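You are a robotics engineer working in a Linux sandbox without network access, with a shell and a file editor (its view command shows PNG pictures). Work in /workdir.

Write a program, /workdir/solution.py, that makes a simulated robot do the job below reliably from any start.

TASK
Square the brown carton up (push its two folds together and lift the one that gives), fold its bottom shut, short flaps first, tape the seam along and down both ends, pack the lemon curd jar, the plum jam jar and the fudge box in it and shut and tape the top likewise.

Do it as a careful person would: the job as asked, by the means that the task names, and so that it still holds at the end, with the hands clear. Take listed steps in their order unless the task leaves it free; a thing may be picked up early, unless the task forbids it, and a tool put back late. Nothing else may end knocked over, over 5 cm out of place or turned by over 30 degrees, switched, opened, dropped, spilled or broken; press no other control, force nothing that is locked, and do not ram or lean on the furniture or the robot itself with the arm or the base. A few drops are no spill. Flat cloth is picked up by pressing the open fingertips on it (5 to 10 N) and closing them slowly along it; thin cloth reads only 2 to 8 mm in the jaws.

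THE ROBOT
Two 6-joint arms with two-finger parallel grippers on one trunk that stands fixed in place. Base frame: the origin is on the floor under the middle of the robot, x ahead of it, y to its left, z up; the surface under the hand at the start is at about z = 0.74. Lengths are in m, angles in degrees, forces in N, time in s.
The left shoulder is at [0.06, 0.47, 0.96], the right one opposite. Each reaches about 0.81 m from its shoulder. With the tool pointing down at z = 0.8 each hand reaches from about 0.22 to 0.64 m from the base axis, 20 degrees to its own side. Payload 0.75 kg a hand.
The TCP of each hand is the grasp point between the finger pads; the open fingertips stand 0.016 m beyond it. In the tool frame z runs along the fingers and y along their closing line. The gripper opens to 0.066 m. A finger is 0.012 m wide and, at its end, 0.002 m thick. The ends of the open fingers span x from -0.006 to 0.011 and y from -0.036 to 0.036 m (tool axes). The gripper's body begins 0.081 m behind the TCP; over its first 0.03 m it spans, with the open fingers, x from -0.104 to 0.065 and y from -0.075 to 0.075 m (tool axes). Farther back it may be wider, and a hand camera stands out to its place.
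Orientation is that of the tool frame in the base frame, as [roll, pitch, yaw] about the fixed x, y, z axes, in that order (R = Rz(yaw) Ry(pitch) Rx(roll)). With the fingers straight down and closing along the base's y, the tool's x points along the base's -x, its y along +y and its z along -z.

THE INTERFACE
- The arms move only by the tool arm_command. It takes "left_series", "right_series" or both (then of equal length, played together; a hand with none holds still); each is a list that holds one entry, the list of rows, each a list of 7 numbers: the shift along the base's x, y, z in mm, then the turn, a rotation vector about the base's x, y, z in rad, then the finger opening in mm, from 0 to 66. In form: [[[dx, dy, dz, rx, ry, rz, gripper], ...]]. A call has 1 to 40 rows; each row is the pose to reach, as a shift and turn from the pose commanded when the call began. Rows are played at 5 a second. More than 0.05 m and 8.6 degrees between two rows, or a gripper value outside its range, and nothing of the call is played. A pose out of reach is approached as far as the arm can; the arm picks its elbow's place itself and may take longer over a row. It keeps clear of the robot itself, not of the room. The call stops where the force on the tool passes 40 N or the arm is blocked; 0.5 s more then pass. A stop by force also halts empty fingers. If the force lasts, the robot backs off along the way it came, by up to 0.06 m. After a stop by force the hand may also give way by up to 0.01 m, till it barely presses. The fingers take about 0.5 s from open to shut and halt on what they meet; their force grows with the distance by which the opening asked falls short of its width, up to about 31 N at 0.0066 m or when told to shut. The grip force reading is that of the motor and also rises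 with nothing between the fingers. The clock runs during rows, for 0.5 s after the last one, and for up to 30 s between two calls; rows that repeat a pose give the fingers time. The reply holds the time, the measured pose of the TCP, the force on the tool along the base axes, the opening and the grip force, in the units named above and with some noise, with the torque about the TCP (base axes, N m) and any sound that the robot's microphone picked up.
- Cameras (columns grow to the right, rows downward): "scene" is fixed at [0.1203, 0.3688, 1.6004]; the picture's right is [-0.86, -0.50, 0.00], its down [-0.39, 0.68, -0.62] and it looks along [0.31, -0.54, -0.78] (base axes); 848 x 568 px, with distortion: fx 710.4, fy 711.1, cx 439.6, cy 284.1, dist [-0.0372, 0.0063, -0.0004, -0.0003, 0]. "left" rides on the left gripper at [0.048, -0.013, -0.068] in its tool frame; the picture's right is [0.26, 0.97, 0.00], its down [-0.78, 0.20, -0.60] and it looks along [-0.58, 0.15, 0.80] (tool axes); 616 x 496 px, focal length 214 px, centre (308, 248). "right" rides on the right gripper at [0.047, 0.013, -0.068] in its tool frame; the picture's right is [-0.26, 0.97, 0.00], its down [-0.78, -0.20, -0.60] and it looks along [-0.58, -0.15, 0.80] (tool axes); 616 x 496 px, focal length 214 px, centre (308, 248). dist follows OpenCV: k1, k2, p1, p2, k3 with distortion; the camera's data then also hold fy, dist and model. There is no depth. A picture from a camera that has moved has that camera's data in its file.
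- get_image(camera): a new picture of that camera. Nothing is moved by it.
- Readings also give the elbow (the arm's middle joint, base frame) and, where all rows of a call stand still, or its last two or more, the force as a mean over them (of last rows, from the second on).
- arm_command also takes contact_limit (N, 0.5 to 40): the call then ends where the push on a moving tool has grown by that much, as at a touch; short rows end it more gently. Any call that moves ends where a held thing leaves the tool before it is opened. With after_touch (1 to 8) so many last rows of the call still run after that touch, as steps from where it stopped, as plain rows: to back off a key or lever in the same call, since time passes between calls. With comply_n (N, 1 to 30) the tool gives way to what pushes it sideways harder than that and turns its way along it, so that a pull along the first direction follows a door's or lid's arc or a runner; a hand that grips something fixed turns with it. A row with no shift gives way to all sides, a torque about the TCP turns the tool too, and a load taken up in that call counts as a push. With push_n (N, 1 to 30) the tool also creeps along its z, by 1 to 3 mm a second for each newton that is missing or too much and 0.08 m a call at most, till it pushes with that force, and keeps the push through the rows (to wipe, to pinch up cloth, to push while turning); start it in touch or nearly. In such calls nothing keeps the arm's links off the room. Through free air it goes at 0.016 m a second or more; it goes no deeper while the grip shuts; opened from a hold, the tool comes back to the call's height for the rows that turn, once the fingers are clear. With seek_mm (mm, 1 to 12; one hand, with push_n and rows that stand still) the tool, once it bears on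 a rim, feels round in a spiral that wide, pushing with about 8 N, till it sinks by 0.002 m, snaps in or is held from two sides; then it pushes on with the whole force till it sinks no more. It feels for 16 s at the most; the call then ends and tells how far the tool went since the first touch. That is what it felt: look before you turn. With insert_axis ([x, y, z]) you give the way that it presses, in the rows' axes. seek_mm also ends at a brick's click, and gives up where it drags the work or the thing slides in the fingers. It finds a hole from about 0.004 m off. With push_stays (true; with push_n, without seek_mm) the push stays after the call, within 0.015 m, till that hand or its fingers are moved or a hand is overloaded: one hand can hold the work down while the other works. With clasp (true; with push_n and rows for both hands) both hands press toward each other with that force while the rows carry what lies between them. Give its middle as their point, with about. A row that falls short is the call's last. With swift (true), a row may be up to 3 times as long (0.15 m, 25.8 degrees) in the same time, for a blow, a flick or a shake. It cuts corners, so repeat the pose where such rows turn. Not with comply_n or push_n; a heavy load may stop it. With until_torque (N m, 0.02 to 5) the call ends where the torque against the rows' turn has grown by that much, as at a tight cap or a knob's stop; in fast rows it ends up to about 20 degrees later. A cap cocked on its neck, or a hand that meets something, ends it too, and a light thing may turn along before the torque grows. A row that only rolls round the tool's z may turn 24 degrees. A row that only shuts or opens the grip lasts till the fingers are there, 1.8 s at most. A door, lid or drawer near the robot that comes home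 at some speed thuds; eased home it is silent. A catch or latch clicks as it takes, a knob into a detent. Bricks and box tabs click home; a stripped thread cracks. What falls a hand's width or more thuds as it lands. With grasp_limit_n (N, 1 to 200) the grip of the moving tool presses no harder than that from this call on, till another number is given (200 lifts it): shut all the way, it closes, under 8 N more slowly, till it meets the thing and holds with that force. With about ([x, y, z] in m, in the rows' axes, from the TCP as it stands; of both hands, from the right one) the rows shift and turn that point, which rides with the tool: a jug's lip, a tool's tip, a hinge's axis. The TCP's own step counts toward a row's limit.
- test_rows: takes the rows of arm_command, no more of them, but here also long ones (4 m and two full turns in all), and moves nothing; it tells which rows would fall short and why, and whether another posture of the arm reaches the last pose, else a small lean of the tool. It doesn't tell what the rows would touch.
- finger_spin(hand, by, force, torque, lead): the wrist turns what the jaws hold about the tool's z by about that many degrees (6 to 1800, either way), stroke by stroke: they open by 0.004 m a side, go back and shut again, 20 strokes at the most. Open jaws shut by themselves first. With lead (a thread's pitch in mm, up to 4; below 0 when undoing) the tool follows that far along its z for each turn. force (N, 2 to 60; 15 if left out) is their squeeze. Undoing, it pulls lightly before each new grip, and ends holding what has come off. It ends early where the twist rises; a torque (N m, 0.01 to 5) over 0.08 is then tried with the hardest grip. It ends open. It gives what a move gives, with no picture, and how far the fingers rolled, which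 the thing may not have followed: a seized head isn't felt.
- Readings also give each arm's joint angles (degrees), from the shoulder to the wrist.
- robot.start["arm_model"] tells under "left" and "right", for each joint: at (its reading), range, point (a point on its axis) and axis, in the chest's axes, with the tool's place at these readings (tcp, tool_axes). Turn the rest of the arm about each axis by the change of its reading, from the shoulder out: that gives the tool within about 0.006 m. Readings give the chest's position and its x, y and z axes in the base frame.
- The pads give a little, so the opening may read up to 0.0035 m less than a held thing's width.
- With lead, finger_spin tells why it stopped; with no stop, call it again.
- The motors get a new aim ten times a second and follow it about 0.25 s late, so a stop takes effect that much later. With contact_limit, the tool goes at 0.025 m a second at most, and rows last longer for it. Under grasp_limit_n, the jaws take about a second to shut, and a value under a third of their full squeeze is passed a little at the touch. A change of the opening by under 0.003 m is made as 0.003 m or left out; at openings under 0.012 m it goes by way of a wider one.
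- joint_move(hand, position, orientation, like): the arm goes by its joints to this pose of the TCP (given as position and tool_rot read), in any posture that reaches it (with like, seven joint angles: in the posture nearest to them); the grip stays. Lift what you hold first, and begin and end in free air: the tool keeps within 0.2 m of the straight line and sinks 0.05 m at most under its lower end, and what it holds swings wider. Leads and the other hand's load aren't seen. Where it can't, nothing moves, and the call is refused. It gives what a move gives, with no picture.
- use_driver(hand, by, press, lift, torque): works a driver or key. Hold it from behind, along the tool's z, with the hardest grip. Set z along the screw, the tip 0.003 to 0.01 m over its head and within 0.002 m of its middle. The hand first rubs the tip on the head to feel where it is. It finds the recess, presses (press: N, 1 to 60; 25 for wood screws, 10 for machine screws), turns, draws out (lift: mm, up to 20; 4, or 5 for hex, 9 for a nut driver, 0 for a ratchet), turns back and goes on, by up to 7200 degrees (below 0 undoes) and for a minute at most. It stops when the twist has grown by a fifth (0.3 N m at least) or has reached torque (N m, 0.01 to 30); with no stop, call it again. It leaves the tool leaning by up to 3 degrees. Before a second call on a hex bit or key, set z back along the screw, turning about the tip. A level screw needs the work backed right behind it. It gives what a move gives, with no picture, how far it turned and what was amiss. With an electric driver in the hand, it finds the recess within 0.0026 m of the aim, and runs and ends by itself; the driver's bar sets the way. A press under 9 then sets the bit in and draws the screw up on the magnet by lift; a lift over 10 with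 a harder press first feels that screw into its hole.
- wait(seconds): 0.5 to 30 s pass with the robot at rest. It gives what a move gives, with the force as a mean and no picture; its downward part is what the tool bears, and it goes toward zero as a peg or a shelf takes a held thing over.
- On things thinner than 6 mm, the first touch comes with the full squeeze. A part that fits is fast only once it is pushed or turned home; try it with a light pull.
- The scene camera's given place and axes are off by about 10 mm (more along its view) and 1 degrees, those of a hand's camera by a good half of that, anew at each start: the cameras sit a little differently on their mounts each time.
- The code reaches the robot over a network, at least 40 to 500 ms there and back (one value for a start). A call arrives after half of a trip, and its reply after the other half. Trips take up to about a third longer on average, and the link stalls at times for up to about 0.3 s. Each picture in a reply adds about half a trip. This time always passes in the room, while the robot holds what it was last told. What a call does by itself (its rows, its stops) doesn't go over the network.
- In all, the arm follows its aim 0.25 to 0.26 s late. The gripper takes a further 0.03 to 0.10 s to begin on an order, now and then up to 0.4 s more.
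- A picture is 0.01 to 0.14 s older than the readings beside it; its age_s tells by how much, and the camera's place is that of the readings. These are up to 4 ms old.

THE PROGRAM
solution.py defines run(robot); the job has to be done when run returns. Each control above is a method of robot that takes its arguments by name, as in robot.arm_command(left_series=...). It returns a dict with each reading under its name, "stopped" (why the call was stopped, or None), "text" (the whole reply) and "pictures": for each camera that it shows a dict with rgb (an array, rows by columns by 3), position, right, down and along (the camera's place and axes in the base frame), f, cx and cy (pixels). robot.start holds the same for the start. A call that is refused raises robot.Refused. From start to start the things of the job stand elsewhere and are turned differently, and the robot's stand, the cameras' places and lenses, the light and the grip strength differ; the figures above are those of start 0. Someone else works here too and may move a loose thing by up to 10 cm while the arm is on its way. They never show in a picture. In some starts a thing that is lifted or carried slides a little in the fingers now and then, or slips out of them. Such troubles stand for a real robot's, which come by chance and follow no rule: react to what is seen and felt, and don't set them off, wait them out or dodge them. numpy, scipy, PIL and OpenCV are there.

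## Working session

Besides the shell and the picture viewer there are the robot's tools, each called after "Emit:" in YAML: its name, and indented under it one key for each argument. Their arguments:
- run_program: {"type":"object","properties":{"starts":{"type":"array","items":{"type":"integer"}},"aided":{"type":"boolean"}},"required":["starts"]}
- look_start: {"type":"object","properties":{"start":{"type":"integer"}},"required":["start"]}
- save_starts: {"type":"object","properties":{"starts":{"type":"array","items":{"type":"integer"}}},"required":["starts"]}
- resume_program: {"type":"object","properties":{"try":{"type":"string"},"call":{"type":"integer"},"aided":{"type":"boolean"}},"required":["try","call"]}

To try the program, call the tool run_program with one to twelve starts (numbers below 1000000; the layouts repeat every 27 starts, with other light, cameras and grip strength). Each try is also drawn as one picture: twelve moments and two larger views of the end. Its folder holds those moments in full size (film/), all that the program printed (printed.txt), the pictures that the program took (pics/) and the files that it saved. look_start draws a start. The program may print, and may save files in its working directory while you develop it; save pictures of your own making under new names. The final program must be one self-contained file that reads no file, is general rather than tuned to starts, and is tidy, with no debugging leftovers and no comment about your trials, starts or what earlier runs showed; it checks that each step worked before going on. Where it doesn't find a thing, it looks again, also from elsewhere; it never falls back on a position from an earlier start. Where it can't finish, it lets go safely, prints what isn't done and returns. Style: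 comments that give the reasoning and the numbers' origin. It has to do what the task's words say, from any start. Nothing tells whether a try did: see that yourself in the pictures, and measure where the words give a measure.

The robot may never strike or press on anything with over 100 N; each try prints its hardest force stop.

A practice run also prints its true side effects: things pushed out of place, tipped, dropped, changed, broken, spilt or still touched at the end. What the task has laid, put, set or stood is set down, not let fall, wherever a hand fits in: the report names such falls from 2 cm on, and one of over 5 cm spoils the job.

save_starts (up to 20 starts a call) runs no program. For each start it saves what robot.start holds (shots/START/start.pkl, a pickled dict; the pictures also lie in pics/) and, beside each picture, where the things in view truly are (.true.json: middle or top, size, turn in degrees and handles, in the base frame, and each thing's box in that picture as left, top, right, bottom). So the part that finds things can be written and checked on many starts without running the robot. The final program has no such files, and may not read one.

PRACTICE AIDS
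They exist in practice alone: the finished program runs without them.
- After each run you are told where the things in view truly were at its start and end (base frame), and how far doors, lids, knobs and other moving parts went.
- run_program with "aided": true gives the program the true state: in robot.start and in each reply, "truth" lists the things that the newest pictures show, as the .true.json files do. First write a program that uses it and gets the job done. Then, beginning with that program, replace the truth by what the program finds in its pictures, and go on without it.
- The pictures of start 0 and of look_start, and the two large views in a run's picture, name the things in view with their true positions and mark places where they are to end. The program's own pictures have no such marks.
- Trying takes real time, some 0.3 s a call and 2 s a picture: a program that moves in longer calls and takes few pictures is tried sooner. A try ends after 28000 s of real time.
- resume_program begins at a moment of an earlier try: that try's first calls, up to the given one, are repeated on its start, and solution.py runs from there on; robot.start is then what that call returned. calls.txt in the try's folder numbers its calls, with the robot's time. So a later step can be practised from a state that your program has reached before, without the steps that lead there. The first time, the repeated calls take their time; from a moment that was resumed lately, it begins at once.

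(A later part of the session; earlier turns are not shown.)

```bash
cd /workdir && cat src/e_shapes.py src/f_eyes.py
```

```text
# ---------------------------------------------------------------- the things' shapes
# Each is a function of x, y, yaw and further values, as Fit and search take them.

CORNERS = np.array(list(itertools.product((-0.5, 0.5), repeat=3)))
RING = np.array([heading(yaw) for yaw in range(0, 360, 15)])


def block(middle, *edges):
    return middle + CORNERS @ np.array(edges)


def drum(x, y, radius, bottom, top):
    """An upright cylinder."""
    return np.vstack([(x, y, z) + radius * RING for z in (bottom, top)])


def placed(parts, centre, axes):
    return [centre + part @ axes.T for part in parts]


def finger_shape(_):
    """The last 0.028 m of the open fingers, in tool axes."""
    return [("dark", [np.array([(x, side * y, 0.016) for x in (-0.0024, 0.0075) for y in (0.033, 0.0347)]
                               + [(x, side * y, -0.012) for x in (-0.0122, 0.0128) for y in (0.0357, 0.048)])
                      for side in (-1, 1)], [])]


def jar_shape(values, foot=TABLE):
    """The lid. The glass below it has no clear outline."""
    x, y, _ = values
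    return [("gold", [drum(x, y, JAR[0] / 2, foot + 0.052, foot + JAR[2])], [drum(x, y, 0.028, foot, foot + 0.05)])]


def fudge_shape(values, foot=TABLE):
    x, y, yaw = values
    return [("teal", [block((x, y, foot + FUDGE[2] / 2), *(about(Z, yaw) * FUDGE).T)], [])]


def gun_layers(centre, axes):
    """The roll and the handle, whose edges are rounded by 3 mm; and the red hub on the roll."""
    handle = np.array([(x, GUN_GRIP[1] + a * y, b * z) for x in (-0.1535, -0.03)
                       for y, z in ((0.01, 0.013), (0.007, 0.016)) for a in (-1, 1) for b in (-1, 1)])
    run = np.vstack([drum(*ROLLER[:2], 0.015, -0.028, 0.028), drum(*ROLL, 0.046, -TAPE / 2, TAPE / 2)])
    roll, hub = drum(*ROLL, 0.0527, -TAPE / 2, TAPE / 2), drum(*ROLL, 0.0364, TAPE / 2 - 0.001, TAPE / 2)
    handle, run, roll, hub = placed([handle, run, roll, hub], centre, axes)
    return [("gun", [roll, handle], [run]), ("red", [hub], [])]


def roller_layers(centre, axes):
    """The tape where it comes from the roll and goes round the roller, which it meets at 212
    degrees from the gun's x. It is cut into flat pieces; what lies beyond is left unsaid."""
    path = [ROLLER + ROLLER_RADIUS * heading(yaw) for yaw in range(212, 333, 30)]
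    path = [path[0] + run * heading(122) for run in (0.11, 0.025)] + path
    hiding, *pieces = placed([block((a + b) / 2, b - a, TAPE * Z, 0.0001 * np.cross(unit(b - a), Z))
                              for a, b in zip(path, path[1:])], centre, axes)
    return [("tape", pieces, [hiding])]


def gun_shape(values):
    x, y, yaw = values
    return gun_layers(np.array([x, y, GUN_HEIGHT]), about(Z, yaw))


def carton_parts(angle, upper, lower):
    """Four walls and eight flaps, about the walls' middle. `angle` is that between a long and a
    short wall. The flaps' angles, inward, are given for the right, far, left and near side."""
    parts, slant = [], heading(angle)
    for side, (along, length, reach, half) in enumerate(
            [(X, LENGTH, -WIDTH * slant, WALL / 2), (slant, WIDTH, LENGTH * X, WALL / 2 - CARD),
             (-X, LENGTH, WIDTH * slant, WALL / 2), (-slant, WIDTH, -LENGTH * X, WALL / 2 - CARD)]):
        out = np.array([along[1], -along[0], 0])
        middle = (reach + CARD * out) / 2
        parts.append(block(middle, length * along, CARD * out, 2 * half * Z))
        for up, fold in ((Z, upper[side]), (-Z, lower[side])):
            way, face = up * cosd(fold) - out * sind(fold), out * cosd(fold) + up * sind(fold)
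            parts.append(block(middle + half * up + FLAP / 2 * way, (length - SLOTS[side % 2]) * along,
                               CARD * face, FLAP * way))
    return parts


OPEN, CREASED, SHUT, SPREAD = (0, 0, 0, 0), (0, 94, 0, 94), (90, 94, 90, 94), (-55, 0, -55, 0)
# For each state of the carton: how it is turned from standing, its walls' angle, and its upper
# and lower flaps' angles.
STATES = {"flat": (about(X, 90), 2, OPEN, OPEN), "lying": (about(X, 90), 88, OPEN, OPEN),
          "bottom up": (np.eye(3), 90, OPEN, OPEN), "creased": (np.eye(3), 90, CREASED, OPEN),
          "taped": (np.eye(3), 90, SHUT, OPEN), "on end": (about(Y, -90), 90, SHUT, OPEN),
          "upright": (np.eye(3), 90, OPEN, SHUT), "spread": (np.eye(3), 90, SPREAD, SHUT),
          "half shut": (np.eye(3), 90, (-55, 94, -55, 85), SHUT), "shut": (np.eye(3), 90, SHUT, SHUT)}


def carton_shape(state):
    """Its further values are the walls' angle and the upper flaps' angles."""
    def shape(values):
        x, y, yaw, angle, *upper = values
        turn = about(Z, yaw) @ STATES[state][0] @ about(Z, 90 - angle if state == "on end" else 0)
        parts = placed(carton_parts(angle, upper, STATES[state][3]), 0, turn)
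        return [("card", placed(parts, np.array([x, y, TABLE - min(part[:, 2].min() for part in parts)]), np.eye(3)), [])]
    return shape


# ---------------------------------------------------------------- the eyes

# Where the left and the right hand look over the table from: x, y, the yaw that the camera faces
# and the fingers' dip. The turned wrists also bring out the joints' offsets.
LOOKOUTS = [((0.28, 0.12, -15, 90), (0.28, -0.36, 15, 90)), ((0.44, 0.15, 15, 70), (0.44, -0.4, -20, 75)),
            ((0.36, 0.02, -40, 75), (0.3, -0.74, 10, 90))]
MATCH = 0.62    # the least score of a fit that is believed


class Eyes:
    """Finds the things with the hand cameras, and learns from that where the hands truly are."""

    def __init__(self, arms):
        self.arms = arms
        # A root of the covariance of both arms' joint offsets, in degrees.
        self.joint_doubt = np.diag([1.0, 1, 1, 3, 3, 3] * 2)
        self.mounts, self.whites = {}, {}
        self.goods, self.gun, self.carton = {}, None, None
        self.gun_grip = None    # the gun's middle and axes, in tool axes

    def shoot(self, hand):
        return hand, self.arms.robot.get_image(camera=hand)["pictures"][hand], self.arms.read(hand)

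    def develop(self, shots):
        return [View(hand, picture, read, self.mounts[hand], self.whites[hand]) for hand, picture, read in shots]

    def views(self, *hands):
        return self.develop([self.shoot(hand) for hand in hands])

    def calibrate(self, shots):
        """Takes each camera's white from the table, and its place on the hand from where it shows
        the open fingers. They alone are dark in all of its pictures."""
        for hand in SIDE:
            pictures = [picture for taken_by, picture, _ in shots if taken_by == hand]
            pixels = pictures[-1]["rgb"].reshape(-1, 3).astype(np.float32)
            self.whites[hand] = np.median(pixels[pixels[:, 1] >= np.percentile(pixels[:, 1], 60)], axis=0)
            (p, R), given = next(read for taken_by, _, read in shots if taken_by == hand), pictures[0]
            mount = R.T @ (given["position"] - p), R.T @ np.column_stack([given[k] for k in ("right", "down", "along")])
            brightest = np.max([picture["rgb"] for picture in pictures], axis=0)
            view = View(hand, dict(given, rgb=brightest), (0 * Z, np.eye(3)), mount, self.whites[hand])
            view.slack = 0.007, 0.012
            fit = max((Fit(finger_shape, [0], [1], [view], reach) for reach in (20, 40)), key=lambda fit: fit.score)
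            self.mounts[hand] = fit.views[0].camera() if fit.score > 0 else mount

    def reckon(self, views):
        """Gives the views the poses and the slack that follow from what is known of the joints."""
        for view in views:
            view.pose = self.arms.by_offsets(view.hand, view.read)
            view.joint_slack = jacobian(view.hand, *view.pose) @ np.split(self.joint_doubt, 2)[view.hand == "right"]
            view.slack = 0.0025, 0.014
        return views

    def learn(self, fit):
        """Takes over what a fit says about the hands. The offsets stay a little in doubt, since
        they also stand for the joints' play."""
        arms, (change, covariance) = self.arms, fit.joints
        for hand, part in zip(SIDE, np.split(self.joint_doubt @ change, 2)):
            arms.offsets[hand][JOINTS] += part
        self.joint_doubt = np.linalg.cholesky(self.joint_doubt @ covariance @ self.joint_doubt.T + 0.02 * np.eye(12))
        for view in fit.views:
            p, R = arms.by_offsets(view.hand, view.read)
            if np.array_equal(view.read[0], arms.read(view.hand)[0]):
                arms.error[view.hand] = view.pose[0] - p, view.pose[1] @ R.T

    @staticmethod
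    def match(shape, guess, spread, views, radius=0, turn=0, allowed=lambda values: True):
        """The best fit at the guess or, failing that, within a radius and a turn of it; or None."""
        best, guess = None, np.array(guess, float)
        for rough in itertools.chain([guess], itertools.islice(search(shape, guess, views, radius, turn), 5) if radius else ()):
            for reach in (14, 30, 60):
                fit = Fit(shape, rough, spread, views, reach)
                if allowed(fit.values) and fit.score > (best.score if best else MATCH):
                    best = fit
                if best and best.score > 0.85:
                    return best
            if best:
                break
        return best

    def find(self, shape, guess, spread, views, *where):
        fit = self.match(shape, guess, spread, self.reckon(views), *where)
        if fit:
            self.learn(fit)
        return fit

    # ------------------------------------------------------------ finding in given views

    def match_carton(self, state, views, guess, radius, turn):
        _, angle, upper, _ = STATES[state]
        # Flaps stand still until they are first folded; shut ones are held.
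        flaps = [1 if state in ("flat", "lying") or fold == 90 else 8 if fold else 3 for fold in upper]
        spread = [0.03, 0.03, 10, 1 if state == "flat" else 5 if state in ("lying", "bottom up") else 2, *flaps]
        return self.match(carton_shape(state), [*guess, angle, *upper], spread, self.reckon(views), radius, turn)

    def take_carton(self, state, fit):
        self.learn(fit)
        self.carton = Carton(level(fit.values), fit.values[2])
        self.carton.state, self.carton.angle, self.carton.flaps = state, fit.values[3], fit.values[4:]

    def find_gun(self, views, guess, radius, turn):
        fit = self.find(gun_shape, guess, [0.03, 0.03, 10], views, radius, turn)
        if fit:
            self.gun = Thing(level(fit.values, GUN_HEIGHT), fit.values[2])
        return fit

    def find_good(self, name, views, guess, radius, foot=TABLE):
        """The jars are alike but for their contents, so each is the one that the other is not."""
        shape, size = (fudge_shape, FUDGE) if name == "fudge box" else (jar_shape, JAR)
        taken = [good.centre[:2] for key, good in self.goods.items() if key != name]
        fit = self.find(lambda values: shape(values, foot), guess, [0.03, 0.03, 20], views, radius, 90 * (size == FUDGE),
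                        lambda values: all(np.linalg.norm(values[:2] - other) > 0.035 for other in taken))
        if fit:
            self.goods[name] = Good(level(fit.values, foot + size[2] / 2), fit.values[2], size)
        return fit

    # ------------------------------------------------------------ looking over the table

    def look_from(self, lookout):
        self.arms.swing(**{hand: (np.array([x, y, 1.11]), slanted(heading(yaw), dip, False), 66)
                           for hand, (x, y, yaw, dip) in zip(SIDE, lookout)})
        return [self.shoot(hand) for hand in SIDE]

    def survey(self):
        """Finds all the things at the start, anywhere within the arms' reach."""
        shots = [(hand, self.arms.robot.start["pictures"][hand], self.arms.read(hand)) for hand in SIDE]
        for lookouts in (LOOKOUTS[:2], LOOKOUTS[2:]):
            for lookout in lookouts:
                shots += self.look_from(lookout)
            self.calibrate(shots)
            views = self.develop(shots)
            fit = None if self.carton else self.match_carton("flat", views, (0.45, -0.2, -90), 0.3, 90)
            if fit:
                self.take_carton("flat", fit)
            if not self.gun:
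                self.find_gun(views, (0.45, -0.45, 0), 0.3, 180)
            for name in PACKING:
                if name not in self.goods:
                    self.find_good(name, views, (0.5, 0, 0), 0.4)
            if self.carton and self.gun and len(self.goods) == len(PACKING):
                return
        raise Trouble("the carton, the gun and the three goods are not all to be seen")

    def look_over(self, states):
        """Finds the things anew. The carton is in one of these states, or else in any."""
        views = self.develop([shot for lookout in LOOKOUTS for shot in self.look_from(lookout)])
        for names in (states, [state for state in STATES if state not in states]):
            fits = {state: self.match_carton(state, views, self.carton.values, 0.2, 90) for state in names}
            state = max(fits, key=lambda state: fits[state].score if fits[state] else 0)
            if fits[state]:
                self.take_carton(state, fits[state])
                break
        else:
            raise Trouble("the carton is in no state that is known")
        self.find_gun(views, self.gun.values, 0.4, 180)
        for name, good in self.goods.items():
            if not good.packed:
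                any(self.find_good(name, views, good.values, radius) for radius in (0.13, 0.5))

    # ------------------------------------------------------------ looking again, from where the hands are

    @staticmethod
    def unmoved(name, before, now):
        if np.linalg.norm(level(now.centre - before.centre)) > 0.035 or abs(now.turn_from(before)) > 20:
            raise Trouble(f"the {name} is not where it was")
        return now

    def box(self, state, *hands):
        before = self.carton
        views = self.views(*hands)
        for view in views:
            if self.arms.holding[view.hand] == FUDGE_GRIP:    # its label would pass for the table
                view.ignore(block(0.012 * Z, 0.1 * X, 0.055 * Y, 0.045 * Z))
        fit = self.match_carton(state, views, before.values, 0.12, 30)
        if not fit:
            raise Trouble(f"the carton is not seen to be {state}")
        self.take_carton(state, fit)
        return self.unmoved("carton", before, self.carton)

    def good(self, name, hand, foot=TABLE):
        before = self.goods[name]
        if not self.find_good(name, self.views(hand), before.values, 0.12, foot):
            raise Trouble(f"the {name} is not to be seen")
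        return self.unmoved(name, before, self.goods[name])

    def gun_on_table(self):
        before = self.gun
        if not self.find_gun(self.views("right"), before.values, 0.12, 30):
            raise Trouble("the gun is not to be seen")
        return self.unmoved("gun", before, self.gun)

    def gun_in_hand(self):
        """Measures how the gun sits in the fingers. It can slide and turn in the pads' plane."""
        offset, turn = self.gun_grip
        view, = self.views("right")
        view.pose, view.slack = (0 * Z, np.eye(3)), (0.002, 0.01)

        def grip(values):
            axes = from_vector(values[3:]) @ turn
            return values[:3] + axes @ turn.T @ offset, axes
        fit = self.match(lambda values: gun_layers(*grip(values)), np.zeros(6), [0.012, 0.002, 0.008, 0.03, 0.2, 0.03], [view])
        if not fit:
            raise Trouble("the gun is not seen in the fingers")
        self.gun_grip = grip(fit.values)

    def roller(self):
        """How far the roller is from where it is reckoned to be, by the left camera; or None."""
        (p, R), (offset, turn), (view,) = self.arms.pose("right"), self.gun_grip, self.views("left")
        view.pose = self.arms.pose("left")
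        fit = self.match(lambda v: roller_layers(p + R @ offset + v[:3], R @ turn @ from_vector(v[3:])),
                         np.zeros(6), [0.015] * 3 + [0.003] * 3, [view])
        return fit and fit.values[:3]

    def strip(self, top, start, end):
        """How far aside of the seam the tape on the top lies at the end of a stretch, by the
        left camera; or None if none lies there."""
        box, views = self.carton, self.views("left")
        views[0].pose = self.arms.pose("left")

        def shape(aside):
            def piece(a, b):
                ends = [(along, np.polyval(aside, (along - end) / 0.1), top) for along in (a, b)]
                return block(np.mean(ends, axis=0), np.subtract(*ends), TAPE * Y, 0.0001 * Z)
            middle, *beyond = placed([piece(start, end), piece(start + 0.02, start), piece(end, end - 0.02)], box.centre, box.axes)
            return [("tape", [middle], beyond)]
        fit = self.match(shape, [0, 0], [0.005, 0.01], views)
        return fit and fit.values[1]

    def tape_on(self, hand, points):
        """The share of these points on the carton, in its axes, that a hand sees tape on."""
        view, = self.views(hand)
        view.pose = self.arms.pose(hand)
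        return np.nan_to_num(view.shows("tape", self.carton.centre + points @ self.carton.axes.T) > 0.5).mean()
```

```bash
cd /workdir && cat src/g1_goods.py src/g2_former.py
```

```text
# ---------------------------------------------------------------- the work

CLEAR = 0.99    # fingertips at this height pass over the carton with its flaps up
# Out of the other arm's way, with the fingers down.
REST = {hand: (np.array([0.30, 0.42 * side, 1.04]), frame(-Z, Y), 66) for hand, side in SIDE.items()}
# Where the carton stands while both hands crease the bottom's short flaps.
CREASING_PLACE = np.array([0.41, -0.08, 0])
# Where it stands for taping and packing. With the seam at this yaw the right arm stays short
# of its full stretch and of its straight wrist all along the strip.
WORK_PLACE, WORK_YAW = np.array([0.39, -0.08, 0]), -22


class Worker:
    def __init__(self, arms, eyes):
        self.arms, self.eyes = arms, eyes

    def make_way(self, hand):
        """Takes the other hand to its own side."""
        other = "left" if hand == "right" else "right"
        if self.arms.aim(other)[0][1] * SIDE[other] < 0.35:
            self.arms.swing(**{other: REST[other]})


def hand_outline():
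    """Points on the open gripper, in tool axes: fingers, their rail, the camera and its mount."""
    points = []
    for z, x, y in ((0.016, 0.011, 0.036), (-0.015, 0.019, 0.049), (-0.045, 0.027, 0.062),
                    (-0.065, 0.027, 0.075)):
        points += [(a * x, b * y, z) for a in (-1, 0, 1) for b in (-1, 1)]
    for x, z in ((0.06, -0.065), (-0.06, -0.09), (-0.115, -0.09), (-0.115, -0.13)):
        points += [(x, y, z) for y in (-0.03, 0, 0.03)]
    return np.array(points)


def clearance(pose, others):
    """How far the gripper stays from the table and the other goods."""
    points = pose[0] + hand_outline() @ pose[1].T
    gaps = [points[6:, 2].min() - TABLE]
    for other in others:
        local = np.abs((points - other.centre) @ other.axes) - other.size / 2
        gaps.append(np.linalg.norm(np.maximum(local, 0), axis=1).min())
    return min(gaps)


class Packer(Worker):
    """Moves the goods: first out of the way, later into the carton."""

    taken = None    # the hand that holds a good, and the pose that it took it in
    leftmost = 0

    def others(self, name):
        return [good for key, good in self.eyes.goods.items() if key != name]

    def best_grip(self, hand, good, others, tilts=range(-70, 71, 10)):
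        """The grip that has the most room and the least tilt; or None.

        The fingers close level, across the fudge box or the jar, and take it near its top so
        that the hand stays high in the carton. Tilting about the closing line adds reach.
        """
        best = None
        for yaw, tilt in itertools.product(good.closing_yaws(), tilts):
            R = about(heading(yaw), tilt) @ frame(-Z, heading(yaw))
            pose = level(good.centre, good.top - 0.008 - 0.00015 * abs(tilt)), R
            margin = self.arms.comfort(hand, pose, raised(pose, 0.05), raised(pose, 0.1))
            if margin < 6:
                continue
            room = clearance(pose, others)
            score = (2000 * min(room, 0.025) + 4 * min(margin, 12) - abs(tilt)
                     - abs(inverse(hand, *pose)[6]) / 20)
            if room > 0.004 and (best is None or score > best[0]):
                best = score, pose

    def best_put(self, hand, good, pose, place, others):
        """How a good that is held by this grip had best stand at a place; or None. It is turned
        as suits this arm and, after the left hand, the right one that takes it next."""
        choices = []
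        for yaw in range(0, 360, 15):
            there = Good(level(place, good.centre[2]), yaw, good.size)
            goal = there.carry(good, pose)
            margin = self.arms.comfort(hand, goal, raised(goal, 0.05), raised(goal, 0.1))
            if margin >= 8 and clearance(goal, others) > 0.004:
                wrist = np.abs(inverse(hand, *goal) - inverse(hand, *pose))[4:].sum()
                choices.append((wrist / 30 - min(margin, 15), yaw, there))
        for _, _, there in sorted(choices):
            if hand == "right" or self.best_grip("right", there, others, range(-40, 41, 10)):
                return there
            if good.round:
                break
        return None

    def pick(self, hand, name, pose):
        """Takes a good and lifts it over the others. Returns the pose that the hand took it in."""
        arms, good = self.arms, self.eyes.goods[name]

        def look():
            seen = self.eyes.good(name, hand)
            return seen.centre + pose[0] - good.centre, about(Z, seen.turn_from(good)) @ pose[1]
        self.make_way(hand)
        arms.swing(**{hand: (*raised(pose, 0.1), 66)})
        arms.go(0.1, **{hand: raised(look(), 0.04)})
        grip = look()
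        arms.settle(**{hand: raised(grip, 0.035)})
        arms.shift(0.08, **{hand: -0.035 * Z})
        arms.settle(1, **{hand: grip})
        arms.grip(hand, 200 if good.round else FUDGE_GRIP)
        self.taken = hand, arms.pose(hand)
        self.check_held(hand, name)
        arms.shift(0.1, **{hand: 0.1 * Z})
        self.check_held(hand, name)
        return self.taken[1]

    def check_held(self, hand, name):
        if abs(self.arms.width(hand) - 1000 * self.eyes.goods[name].width) > 7:
            raise Trouble(f"the fingers do not hold the {name}")

    def put(self, hand, pose):
        """Sets down what the hand holds in this pose, and lifts the hand clear."""
        arms = self.arms
        arms.swing(**{hand: raised(pose, 0.1)})
        arms.go(0.12, **{hand: raised(pose, 0.02)})
        arms.settle(1, **{hand: raised(pose, 0.02)})
        arms.shift(0.04, **{hand: -0.026 * Z})
        arms.release(hand)
        self.taken = None
        arms.shift(0.12, **{hand: 0.1 * Z})

    def put_back(self):
        """After a trouble: a good that is still held goes back to where it was taken from."""
        if self.taken and self.arms.width(self.taken[0]) > 20:
            hand, pose = self.taken
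            if np.linalg.norm(level(self.arms.pose(hand)[0] - pose[0])) > 0.02:
                self.arms.rise(CLEAR, [hand])
                self.arms.swing(**{hand: (level(pose[0], CLEAR), pose[1])})
                self.put(hand, pose)
            else:
                self.arms.go(0.06, **{hand: pose})
        self.taken = None

    def move_good(self, hand, name, pose, there):
        """Carries a good to a free place on the table."""
        pose = self.pick(hand, name, pose)
        self.put(hand, there.carry(self.eyes.goods[name], pose))
        self.eyes.goods[name] = there
        self.eyes.good(name, hand)

    def draw_nearer(self, name):
        """Draws a good toward the left shoulder. The fingers stand one above the other, so that
        the upper one's rubber pad lies on its top."""
        arms, good = self.arms, self.eyes.goods[name]
        ahead = unit(level(good.centre - shoulder("left")))

        def pose(back, height, press=0):
            point = level(self.eyes.goods[name].centre, good.top + height) - back * ahead
            return (*touching("left", point, frame(ahead - Z, Z), TIP + 0.021 * Y, -press * Z), 42)
        self.make_way("left")
        arms.swing(left=pose(0.06, 0.08))
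        self.eyes.good(name, "left")
        arms.go(0.1, left=pose(0.003, 0.015))
        arms.settle(left=pose(0.003, 0.015))
        arms.go(0.05, left=[pose(back, 0, 4) for back in (0.003, 0.09)])
        arms.shift(left=0.1 * Z - 0.04 * ahead)
        self.eyes.goods[name] = Good(good.centre - 0.08 * ahead, good.axes, good.size)
        self.eyes.good(name, "left")

    def handover_places(self, name):
        """Free places beside the carton, the nearest to the right arm first. The table reaches
        0.04 m past x = 0.33 and y = 0.085, and as far left as any good has stood."""
        places = [np.array([x, y, 0]) for x in np.arange(0.33, 0.5, 0.02)
                  for y in np.arange(max(0.085, self.leftmost - 0.01), -0.08, -0.02)]
        free = [place for place in places if self.eyes.carton.distance(place) > 0.055
                and all(np.linalg.norm(level(other.centre) - place) > 0.1 for other in self.others(name))]
        return sorted(free, key=lambda place: np.linalg.norm(place - shoulder("right")))

    def plan_move(self, name, stores):
        """The hand, the grip and the place for a good's next move toward the store; or None."""
        good, others = self.eyes.goods[name], self.others(name)
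        stores = [store for store in stores if all(np.linalg.norm(level(other.centre) - store) > 0.08 for other in others)]
        for hand, places in (("right", stores), ("left", self.handover_places(name))):
            pose = self.best_grip(hand, good, others)
            for place in places if pose else ():
                there = self.best_put(hand, good, pose, place, others)
                if there:
                    return hand, name, pose, there
        return None

    def clear_goods(self):
        """Stands the goods beyond the gun, where the right hand can take them from above."""
        goods = self.eyes.goods
        self.leftmost = max(self.leftmost, *(good.centre[1] for good in goods.values()))
        beyond = self.eyes.gun.centre[1] - 0.2
        stores = [np.array([x, beyond - y, 0]) for x, y in ((0.36, 0.11), (0.47, 0), (0.36, 0))]
        for _ in range(10):
            waiting = sorted((name for name in goods if goods[name].centre[1] > beyond + 0.1),
                             key=lambda name: np.linalg.norm(goods[name].centre - shoulder("right")))
            if not waiting:
                return
            plan = next(filter(None, (self.plan_move(name, stores) for name in waiting)), None)
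            if plan:
                self.move_good(*plan)
            else:
                self.draw_nearer(max(waiting, key=lambda name: np.linalg.norm(goods[name].centre - shoulder("left"))))
        raise Trouble("no hand can take the " + " or the ".join(waiting))

    def pack(self, name):
        """Puts a good in its place in the carton, with the fingers closing along its length.

        The fudge box goes across the near end, tipped so that the gripper's rail stays inside
        the flaps. The jars stand side by side next to it, short of the far flap's sweep.
        """
        arms, eyes = self.arms, self.eyes
        good = eyes.goods[name]
        pose = self.best_grip("right", good, self.others(name), [0])
        if not pose:
            raise Trouble(f"the right hand cannot take the {name} from above")
        depth = self.pick("right", name, pose)[0][2] - TABLE
        along, aside, tip = PACKING[name]

        def goal():
            box = eyes.carton
            R = about(box.n, tip) @ frame(-Z, -box.u)
            height = depth * cosd(tip) + good.width / 2 * sind(tip)
            return level(box.centre, TABLE + 2 * CARD + height) + along * box.u + aside * box.n, R

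        def lookout():
            return level(eyes.carton.centre, CLEAR + 0.02), frame(-Z, -eyes.carton.u)
        arms.rise(CLEAR, ["right"])
        arms.swing(right=lookout())
        eyes.box("spread", "right")
        arms.go(0.12, right=[raised(goal(), 0.17), raised(goal(), 0.11)])
        arms.settle(right=raised(goal(), 0.11))
        self.check_held("right", name)
        arms.shift(0.08, right=-0.09 * Z)
        arms.shift(0.04, right=-0.024 * Z)
        arms.release("right", 1000 * good.width + 8)
        self.taken = None
        box = eyes.carton
        eyes.goods[name] = Good(level(goal()[0], good.centre[2] + 2 * CARD), box.yaw + 90, good.size)
        arms.go(0.1, right=[raised(goal(), 0.1), raised(goal(), 0.17), (*lookout(), 66)])
        eyes.good(name, "right", TABLE + 2 * CARD)


class Former(Worker):
    """Squares the carton up and turns it about."""

    def slide_flat(self):
        """Slides the flat carton under the right fingertips' pads, which grip it better than
        the table does, to where it is squared: lying across, with both folds in reach, the left
        one on the table and the right one 0.14 m from the gun's roll, which the hand needs."""
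        arms, eyes = self.arms, self.eyes
        goal = np.array([0.40, max(-0.11, eyes.gun.centre[1] + 0.4), TABLE + 0.011])

        def way():
            return level(eyes.carton.centre, goal[2]), wrap(-90 - eyes.carton.yaw)
        for _ in range(4):
            start, turn = way()
            if np.linalg.norm(start - goal) < 0.02 and abs(turn) < 8:
                return
            R = max((slanted(heading(yaw), 90 - GRIPPING, True) for yaw in range(0, 360, 15)), key=lambda R: arms.comfort(
                "right", (start, R), (start + 0.14 * Z, R), (goal + 0.14 * Z, about(Z, turn) @ R)))
            self.make_way("right")
            arms.swing(right=(*touching("right", start + 0.12 * Z, R, PAD), 66))
            eyes.box("flat", "right")
            start, turn = way()
            arms.go(0.12, right=touching("right", start + 0.015 * Z, R, PAD))
            arms.go(0.05, right=touching("right", start, R, PAD, -7 * Z))
            # It leaves the gun's side before it turns much.
            drag = 3 * unit(goal - start)
            arms.go(0.08, 20, right=[touching("right", start + f * (goal - start), about(Z, f * f * turn) @ R,
                                              PAD, f * drag - 7 * Z) for f in (0.25, 0.5, 0.75, 1)])
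            p, R = arms.pose("right")
            arms.go(0.1, right=[(p, R), (p + 0.14 * Z, R)])
            eyes.carton.move_to(level(goal), -90)
            eyes.box("flat", "right")
        raise Trouble("the flat carton does not come to where it can be squared")

    def square_up(self, opening):
        """Pushes the two folds together, lifts the right one and takes it well past square,
        since card springs back to about two thirds of the angle that it was folded to.

        The push opens the blank only if it acts within a millimetre or two of both folds' inner
        corners, 0.0035 and 0.009 m above the table. No arm here is that exact, so the table sets
        the heights: the shut left fingertips rest on it, and so does the lower right one, while
        the upper one pushes from a height that the `opening` gives.
        """
        arms, eyes = self.arms, self.eyes
        upper = TIP + (opening / 2000 + 0.002) * Y

        def stop(point, force=0 * Z):
            return (*touching("left", point, frame(eyes.carton.u * sind(38) - Z * cosd(38), -Z), TIP, force), 0)

        def pusher(point, force=0 * Z, gap=opening, lean=38):
            """The pose that has the upper right fingertip's outer edge at a point."""
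            R = frame(-eyes.carton.u * sind(lean) - Z * cosd(lean), Z)
            return (*touching("right", point, R, TIP + (gap / 2000 + 0.002) * Y, force), gap)

        def beside_folds():
            flat, half = eyes.carton, (LENGTH + WIDTH) / 2 + 0.012
            return (flat.u, level(flat.centre - half * flat.u, TABLE + 0.0012),
                    level(flat.centre + half * flat.u, TABLE + (opening / 1000 + 0.004) * sind(38)))

        u, left, right = beside_folds()
        arms.swing(left=stop(left + 0.1 * Z), right=pusher(right + 0.1 * Z))
        eyes.box("flat", "left", "right")
        u, left, right = beside_folds()
        arms.go(0.12, left=stop(left + 0.02 * Z), right=pusher(right + 0.02 * Z))
        arms.settle(1, left=stop(left + 0.02 * Z), right=pusher(right + 0.02 * Z))
        arms.go(0.04, left=stop(left, -5 * Z), right=pusher(right, -5 * Z))
        for hand, pose in (("left", stop(left)), ("right", pusher(right))):
            arms.correct(hand, (pose[0][2] - arms.pose(hand)[0][2]) * Z)

        # The left fingertips slide the blank against the right ones. They barely press meanwhile,
        # since they would wedge on the table.
        right = arms.point("right", upper)
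        arms.go(0.03, left=[stop(left, -0.5 * Z), stop(left + 0.026 * u, 4 * u - 0.5 * Z)], right=pusher(right, -2 * u - 5 * Z))
        left, hinge = level(arms.point("left", TIP), left[2]), level(right - WIDTH * u, TABLE + CARD)

        def arc(angle):
            return hinge + WIDTH * (u * cosd(angle) + Z * sind(angle))

        def pushing(*steps, press=0):
            arms.go(0.05, left=[stop(left, push * u - 3 * Z) for _, push in steps],
                    right=[pusher(arc(angle), push * unit(left - arc(angle)) - press * Z) for angle, push in steps])
            return np.linalg.norm(arms.point("left", TIP) - arms.point("right", TIP))

        # The blank gives at 10 to 20 N; below that it only tips up whole. Opened by 30 degrees,
        # its folds are 0.012 m nearer each other.
        span = pushing((2, 16), press=3)
        if not any(pushing((10, push), (20, push), (30, push - 4)) < span - 0.006 for push in (18, 26)):
            pushing((15, 8), (3, 4))
            raise Trouble("the flat carton does not open")
        # The push that holds the fold on the fingertip falls as the carton opens.
        pushing((45, 6), (60, 5), (75, 4), (86, 3))

        def astride(angle, push, press, height=0.0):
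            """The right fingertips either side of the fold: one presses the carton onto the table,
            so that it does not slide, and the other one pushes its wall over."""
            return pusher(arc(angle) - 0.026 * u + (CARD + 0.001 + height) * Z, -push * u - press * Z,
                          40, 38 - 0.4 * max(0, angle - 90))
        arms.go(0.05, left=stop(left, 2 * u - 2 * Z), right=[astride(86, 2, 0, 0.004), astride(86, 2, 7)])
        arms.go(0.12, left=[stop(left + away) for away in
                            (0.01 * Z - 0.02 * u, 0.1 * Z - 0.04 * u, 0.22 * Z - 0.15 * u)])
        # The walls stop at 135 degrees.
        arms.go(0.07, right=[astride(angle, 2, 8) for angle in (95, 105, 115, 125)] + [astride(135, 1, 8)])
        arms.go(0.07, right=[astride(angle, 0, 0, height) for angle, height in
                             ((130, 0.005), (120, 0.005), (105, 0.01), (90, 0.02), (80, 0.04), (70, 0.1))])
        eyes.carton.move_to(level(hinge - LENGTH / 2 * u), eyes.carton.yaw)
        eyes.box("lying", "left", "right")

    def quarter_turn(self, half, take, put, turn, rolls, opening):
        """Clasps the carton between the fingertips of both hands, turns it about the line between
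        them and sets it down.

        `take` is a function of the seen carton that gives the point midway between the hands and
        that line, pointing left; `put` holds both for the end. `rolls` says how far each camera
        starts turned from straight up, and `opening` is that of the right fingers.
        """
        arms, eyes, squeeze = self.arms, self.eyes, 8

        def clasp(point, axis, half, force=0.0, f=0.0):
            left, right = (about(axis, roll + f * turn) @ Z for roll in rolls)
            # The left hand dips, or its shoulder would reach its limit.
            tools = {"left": (-axis * cosd(8) - Z * sind(8), left, 0),
                     "right": (axis * cosd(GRIPPING) + right * sind(GRIPPING), right, opening)}
            return {hand: (*touching(hand, point + SIDE[hand] * half * axis, frame(z, np.cross(z, camera)), PAD,
                                     -SIDE[hand] * force * axis), gap) for hand, (z, camera, gap) in tools.items()}

        def span():
            return (arms.point("left", PAD) - arms.point("right", PAD)) @ axis / 2

        point, axis = take(eyes.carton)
        if arms.aim("left")[0][2] > 0.93:
            arms.swing(**clasp(level(point, 1.0), axis, half + 0.07))
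        arms.go(0.15, **clasp(point + 0.03 * Z, axis, half + 0.07))
        point, axis = take(eyes.box(eyes.carton.state, "left", "right"))
        arms.go(0.08, **together([clasp(point, axis, half + gap) for gap in (0.03, 0)]))
        arms.go(0.05, **clasp(point, axis, half, squeeze))
        if abs(span() - half) > 0.01:
            raise Trouble("the hands missed the carton's walls")
        half = span()
        arms.go(0.06, **clasp(point + 0.035 * Z, axis, half, squeeze))

        def turned(f, height, half=half, force=squeeze):
            """The edge that the carton turns over stays at this height above the table."""
            z = TABLE + height + (point[2] - TABLE) * cosd(90 * f) + (put[0][2] - TABLE) * sind(90 * f)
            spin = about(Z, f * wrap(yaw_of(put[1]) - yaw_of(axis)))
            return clasp(level(point + f * (put[0] - point), z), spin @ axis, half, force, f)
        arms.go(0.1, **together([turned(f, 0.035) for f in np.linspace(0, 1, 13)]))
        arms.go(0.04, **turned(1, -0.006))
        arms.go(0.06, **together([turned(1, 0, half, 0), turned(1, 0.01, half + 0.05, 0)]))

    def stand_bottom_up(self):
        """A quarter turn by the end walls brings the flaps that face the robot to the top. The
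        right fingertips start one above the other, so that the open carton cannot shear. They
        take it 0.02 m above its middle and 0.025 m toward those flaps, so that the gripper's
        rail clears the table before, and the camera's mount after."""
        def take(box):
            return level(box.centre, TABLE + (WIDTH + CARD) / 2 + 0.02) - 0.025 * box.n, -box.u
        put = level(CREASING_PLACE + 0.02 * X, BOTTOM_UP - WALL / 2 + 0.025), Y
        self.quarter_turn(LENGTH / 2 + CARD, take, put, 90, (-180, -90), 56)
        self.arms.rise(CLEAR)
        self.eyes.carton.expect("bottom up", CREASING_PLACE, -90)

    # The taped carton is turned by its long walls. It is too stiff for two fingertips of one hand
    # to bear at once, so it hangs between two points, which give little hold against turning.
    # They lie 0.02 m from its centre of mass (0.06 m from the taped face), on the side that goes
    # up: its own weight then turns it the way the hands roll.

    def stand_on_end(self):
        def take(box):
            return level(box.centre + 0.02 * box.u, BOTTOM_UP - 0.058), box.n
        u, n = heading(WORK_YAW), heading(WORK_YAW + 90)
        put = level(WORK_PLACE - 0.022 * u, TABLE + (LENGTH + CARD) / 2 + 0.02), n
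        self.quarter_turn(WIDTH / 2 + CARD, take, put, -90, (-70, -70), 0)
        self.eyes.carton.expect("on end", WORK_PLACE - (0.08 - WALL / 2) * u, WORK_YAW)

    def stand_upright(self):
        def take(box):
            return level(box.centre + (0.08 - WALL / 2) * box.u, TABLE + (LENGTH + CARD) / 2), box.n
        put = level(WORK_PLACE, TABLE + 0.082), heading(WORK_YAW + 90)
        self.quarter_turn(WIDTH / 2 + CARD, take, put, -90, (-70, -70), 0)
        self.arms.rise(CLEAR)
        self.eyes.carton.expect("upright", WORK_PLACE, WORK_YAW)

    def turn_to_work_place(self):
        """The right hand takes the near long flap and turns the carton by it."""
        arms, eyes = self.arms, self.eyes

        def way():
            box = eyes.carton
            turn = wrap(WORK_YAW + 3 - box.yaw, 180)    # the soft wrist leaves it 3 degrees short
            return [(level(box.centre + f * (WORK_PLACE - box.centre), BOTTOM_UP + 0.023)
                     - about(Z, f * turn) @ box.n * (WIDTH + CARD) / 2, about(Z, f * turn) @ frame(-Z, -box.n))
                    for f in np.linspace(0, 1, 10)]
        if np.linalg.norm(eyes.carton.centre - WORK_PLACE) < 0.025 and abs(eyes.carton.yaw - WORK_YAW) < 8:
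            return
        arms.swing(left=(np.array([0.38, 0.15, 1.05]), slanted(-Y, 40, True)), right=(*raised(way()[0], 0.085), 50))
        eyes.box("creased", "right")
        arms.go(0.1, right=way()[0])
        arms.grip("right")
        arms.go(0.1, 30, right=way())
        arms.release("right", 30)
        arms.shift(right=0.09 * Z)
        eyes.carton.move_to(WORK_PLACE, WORK_YAW)
```

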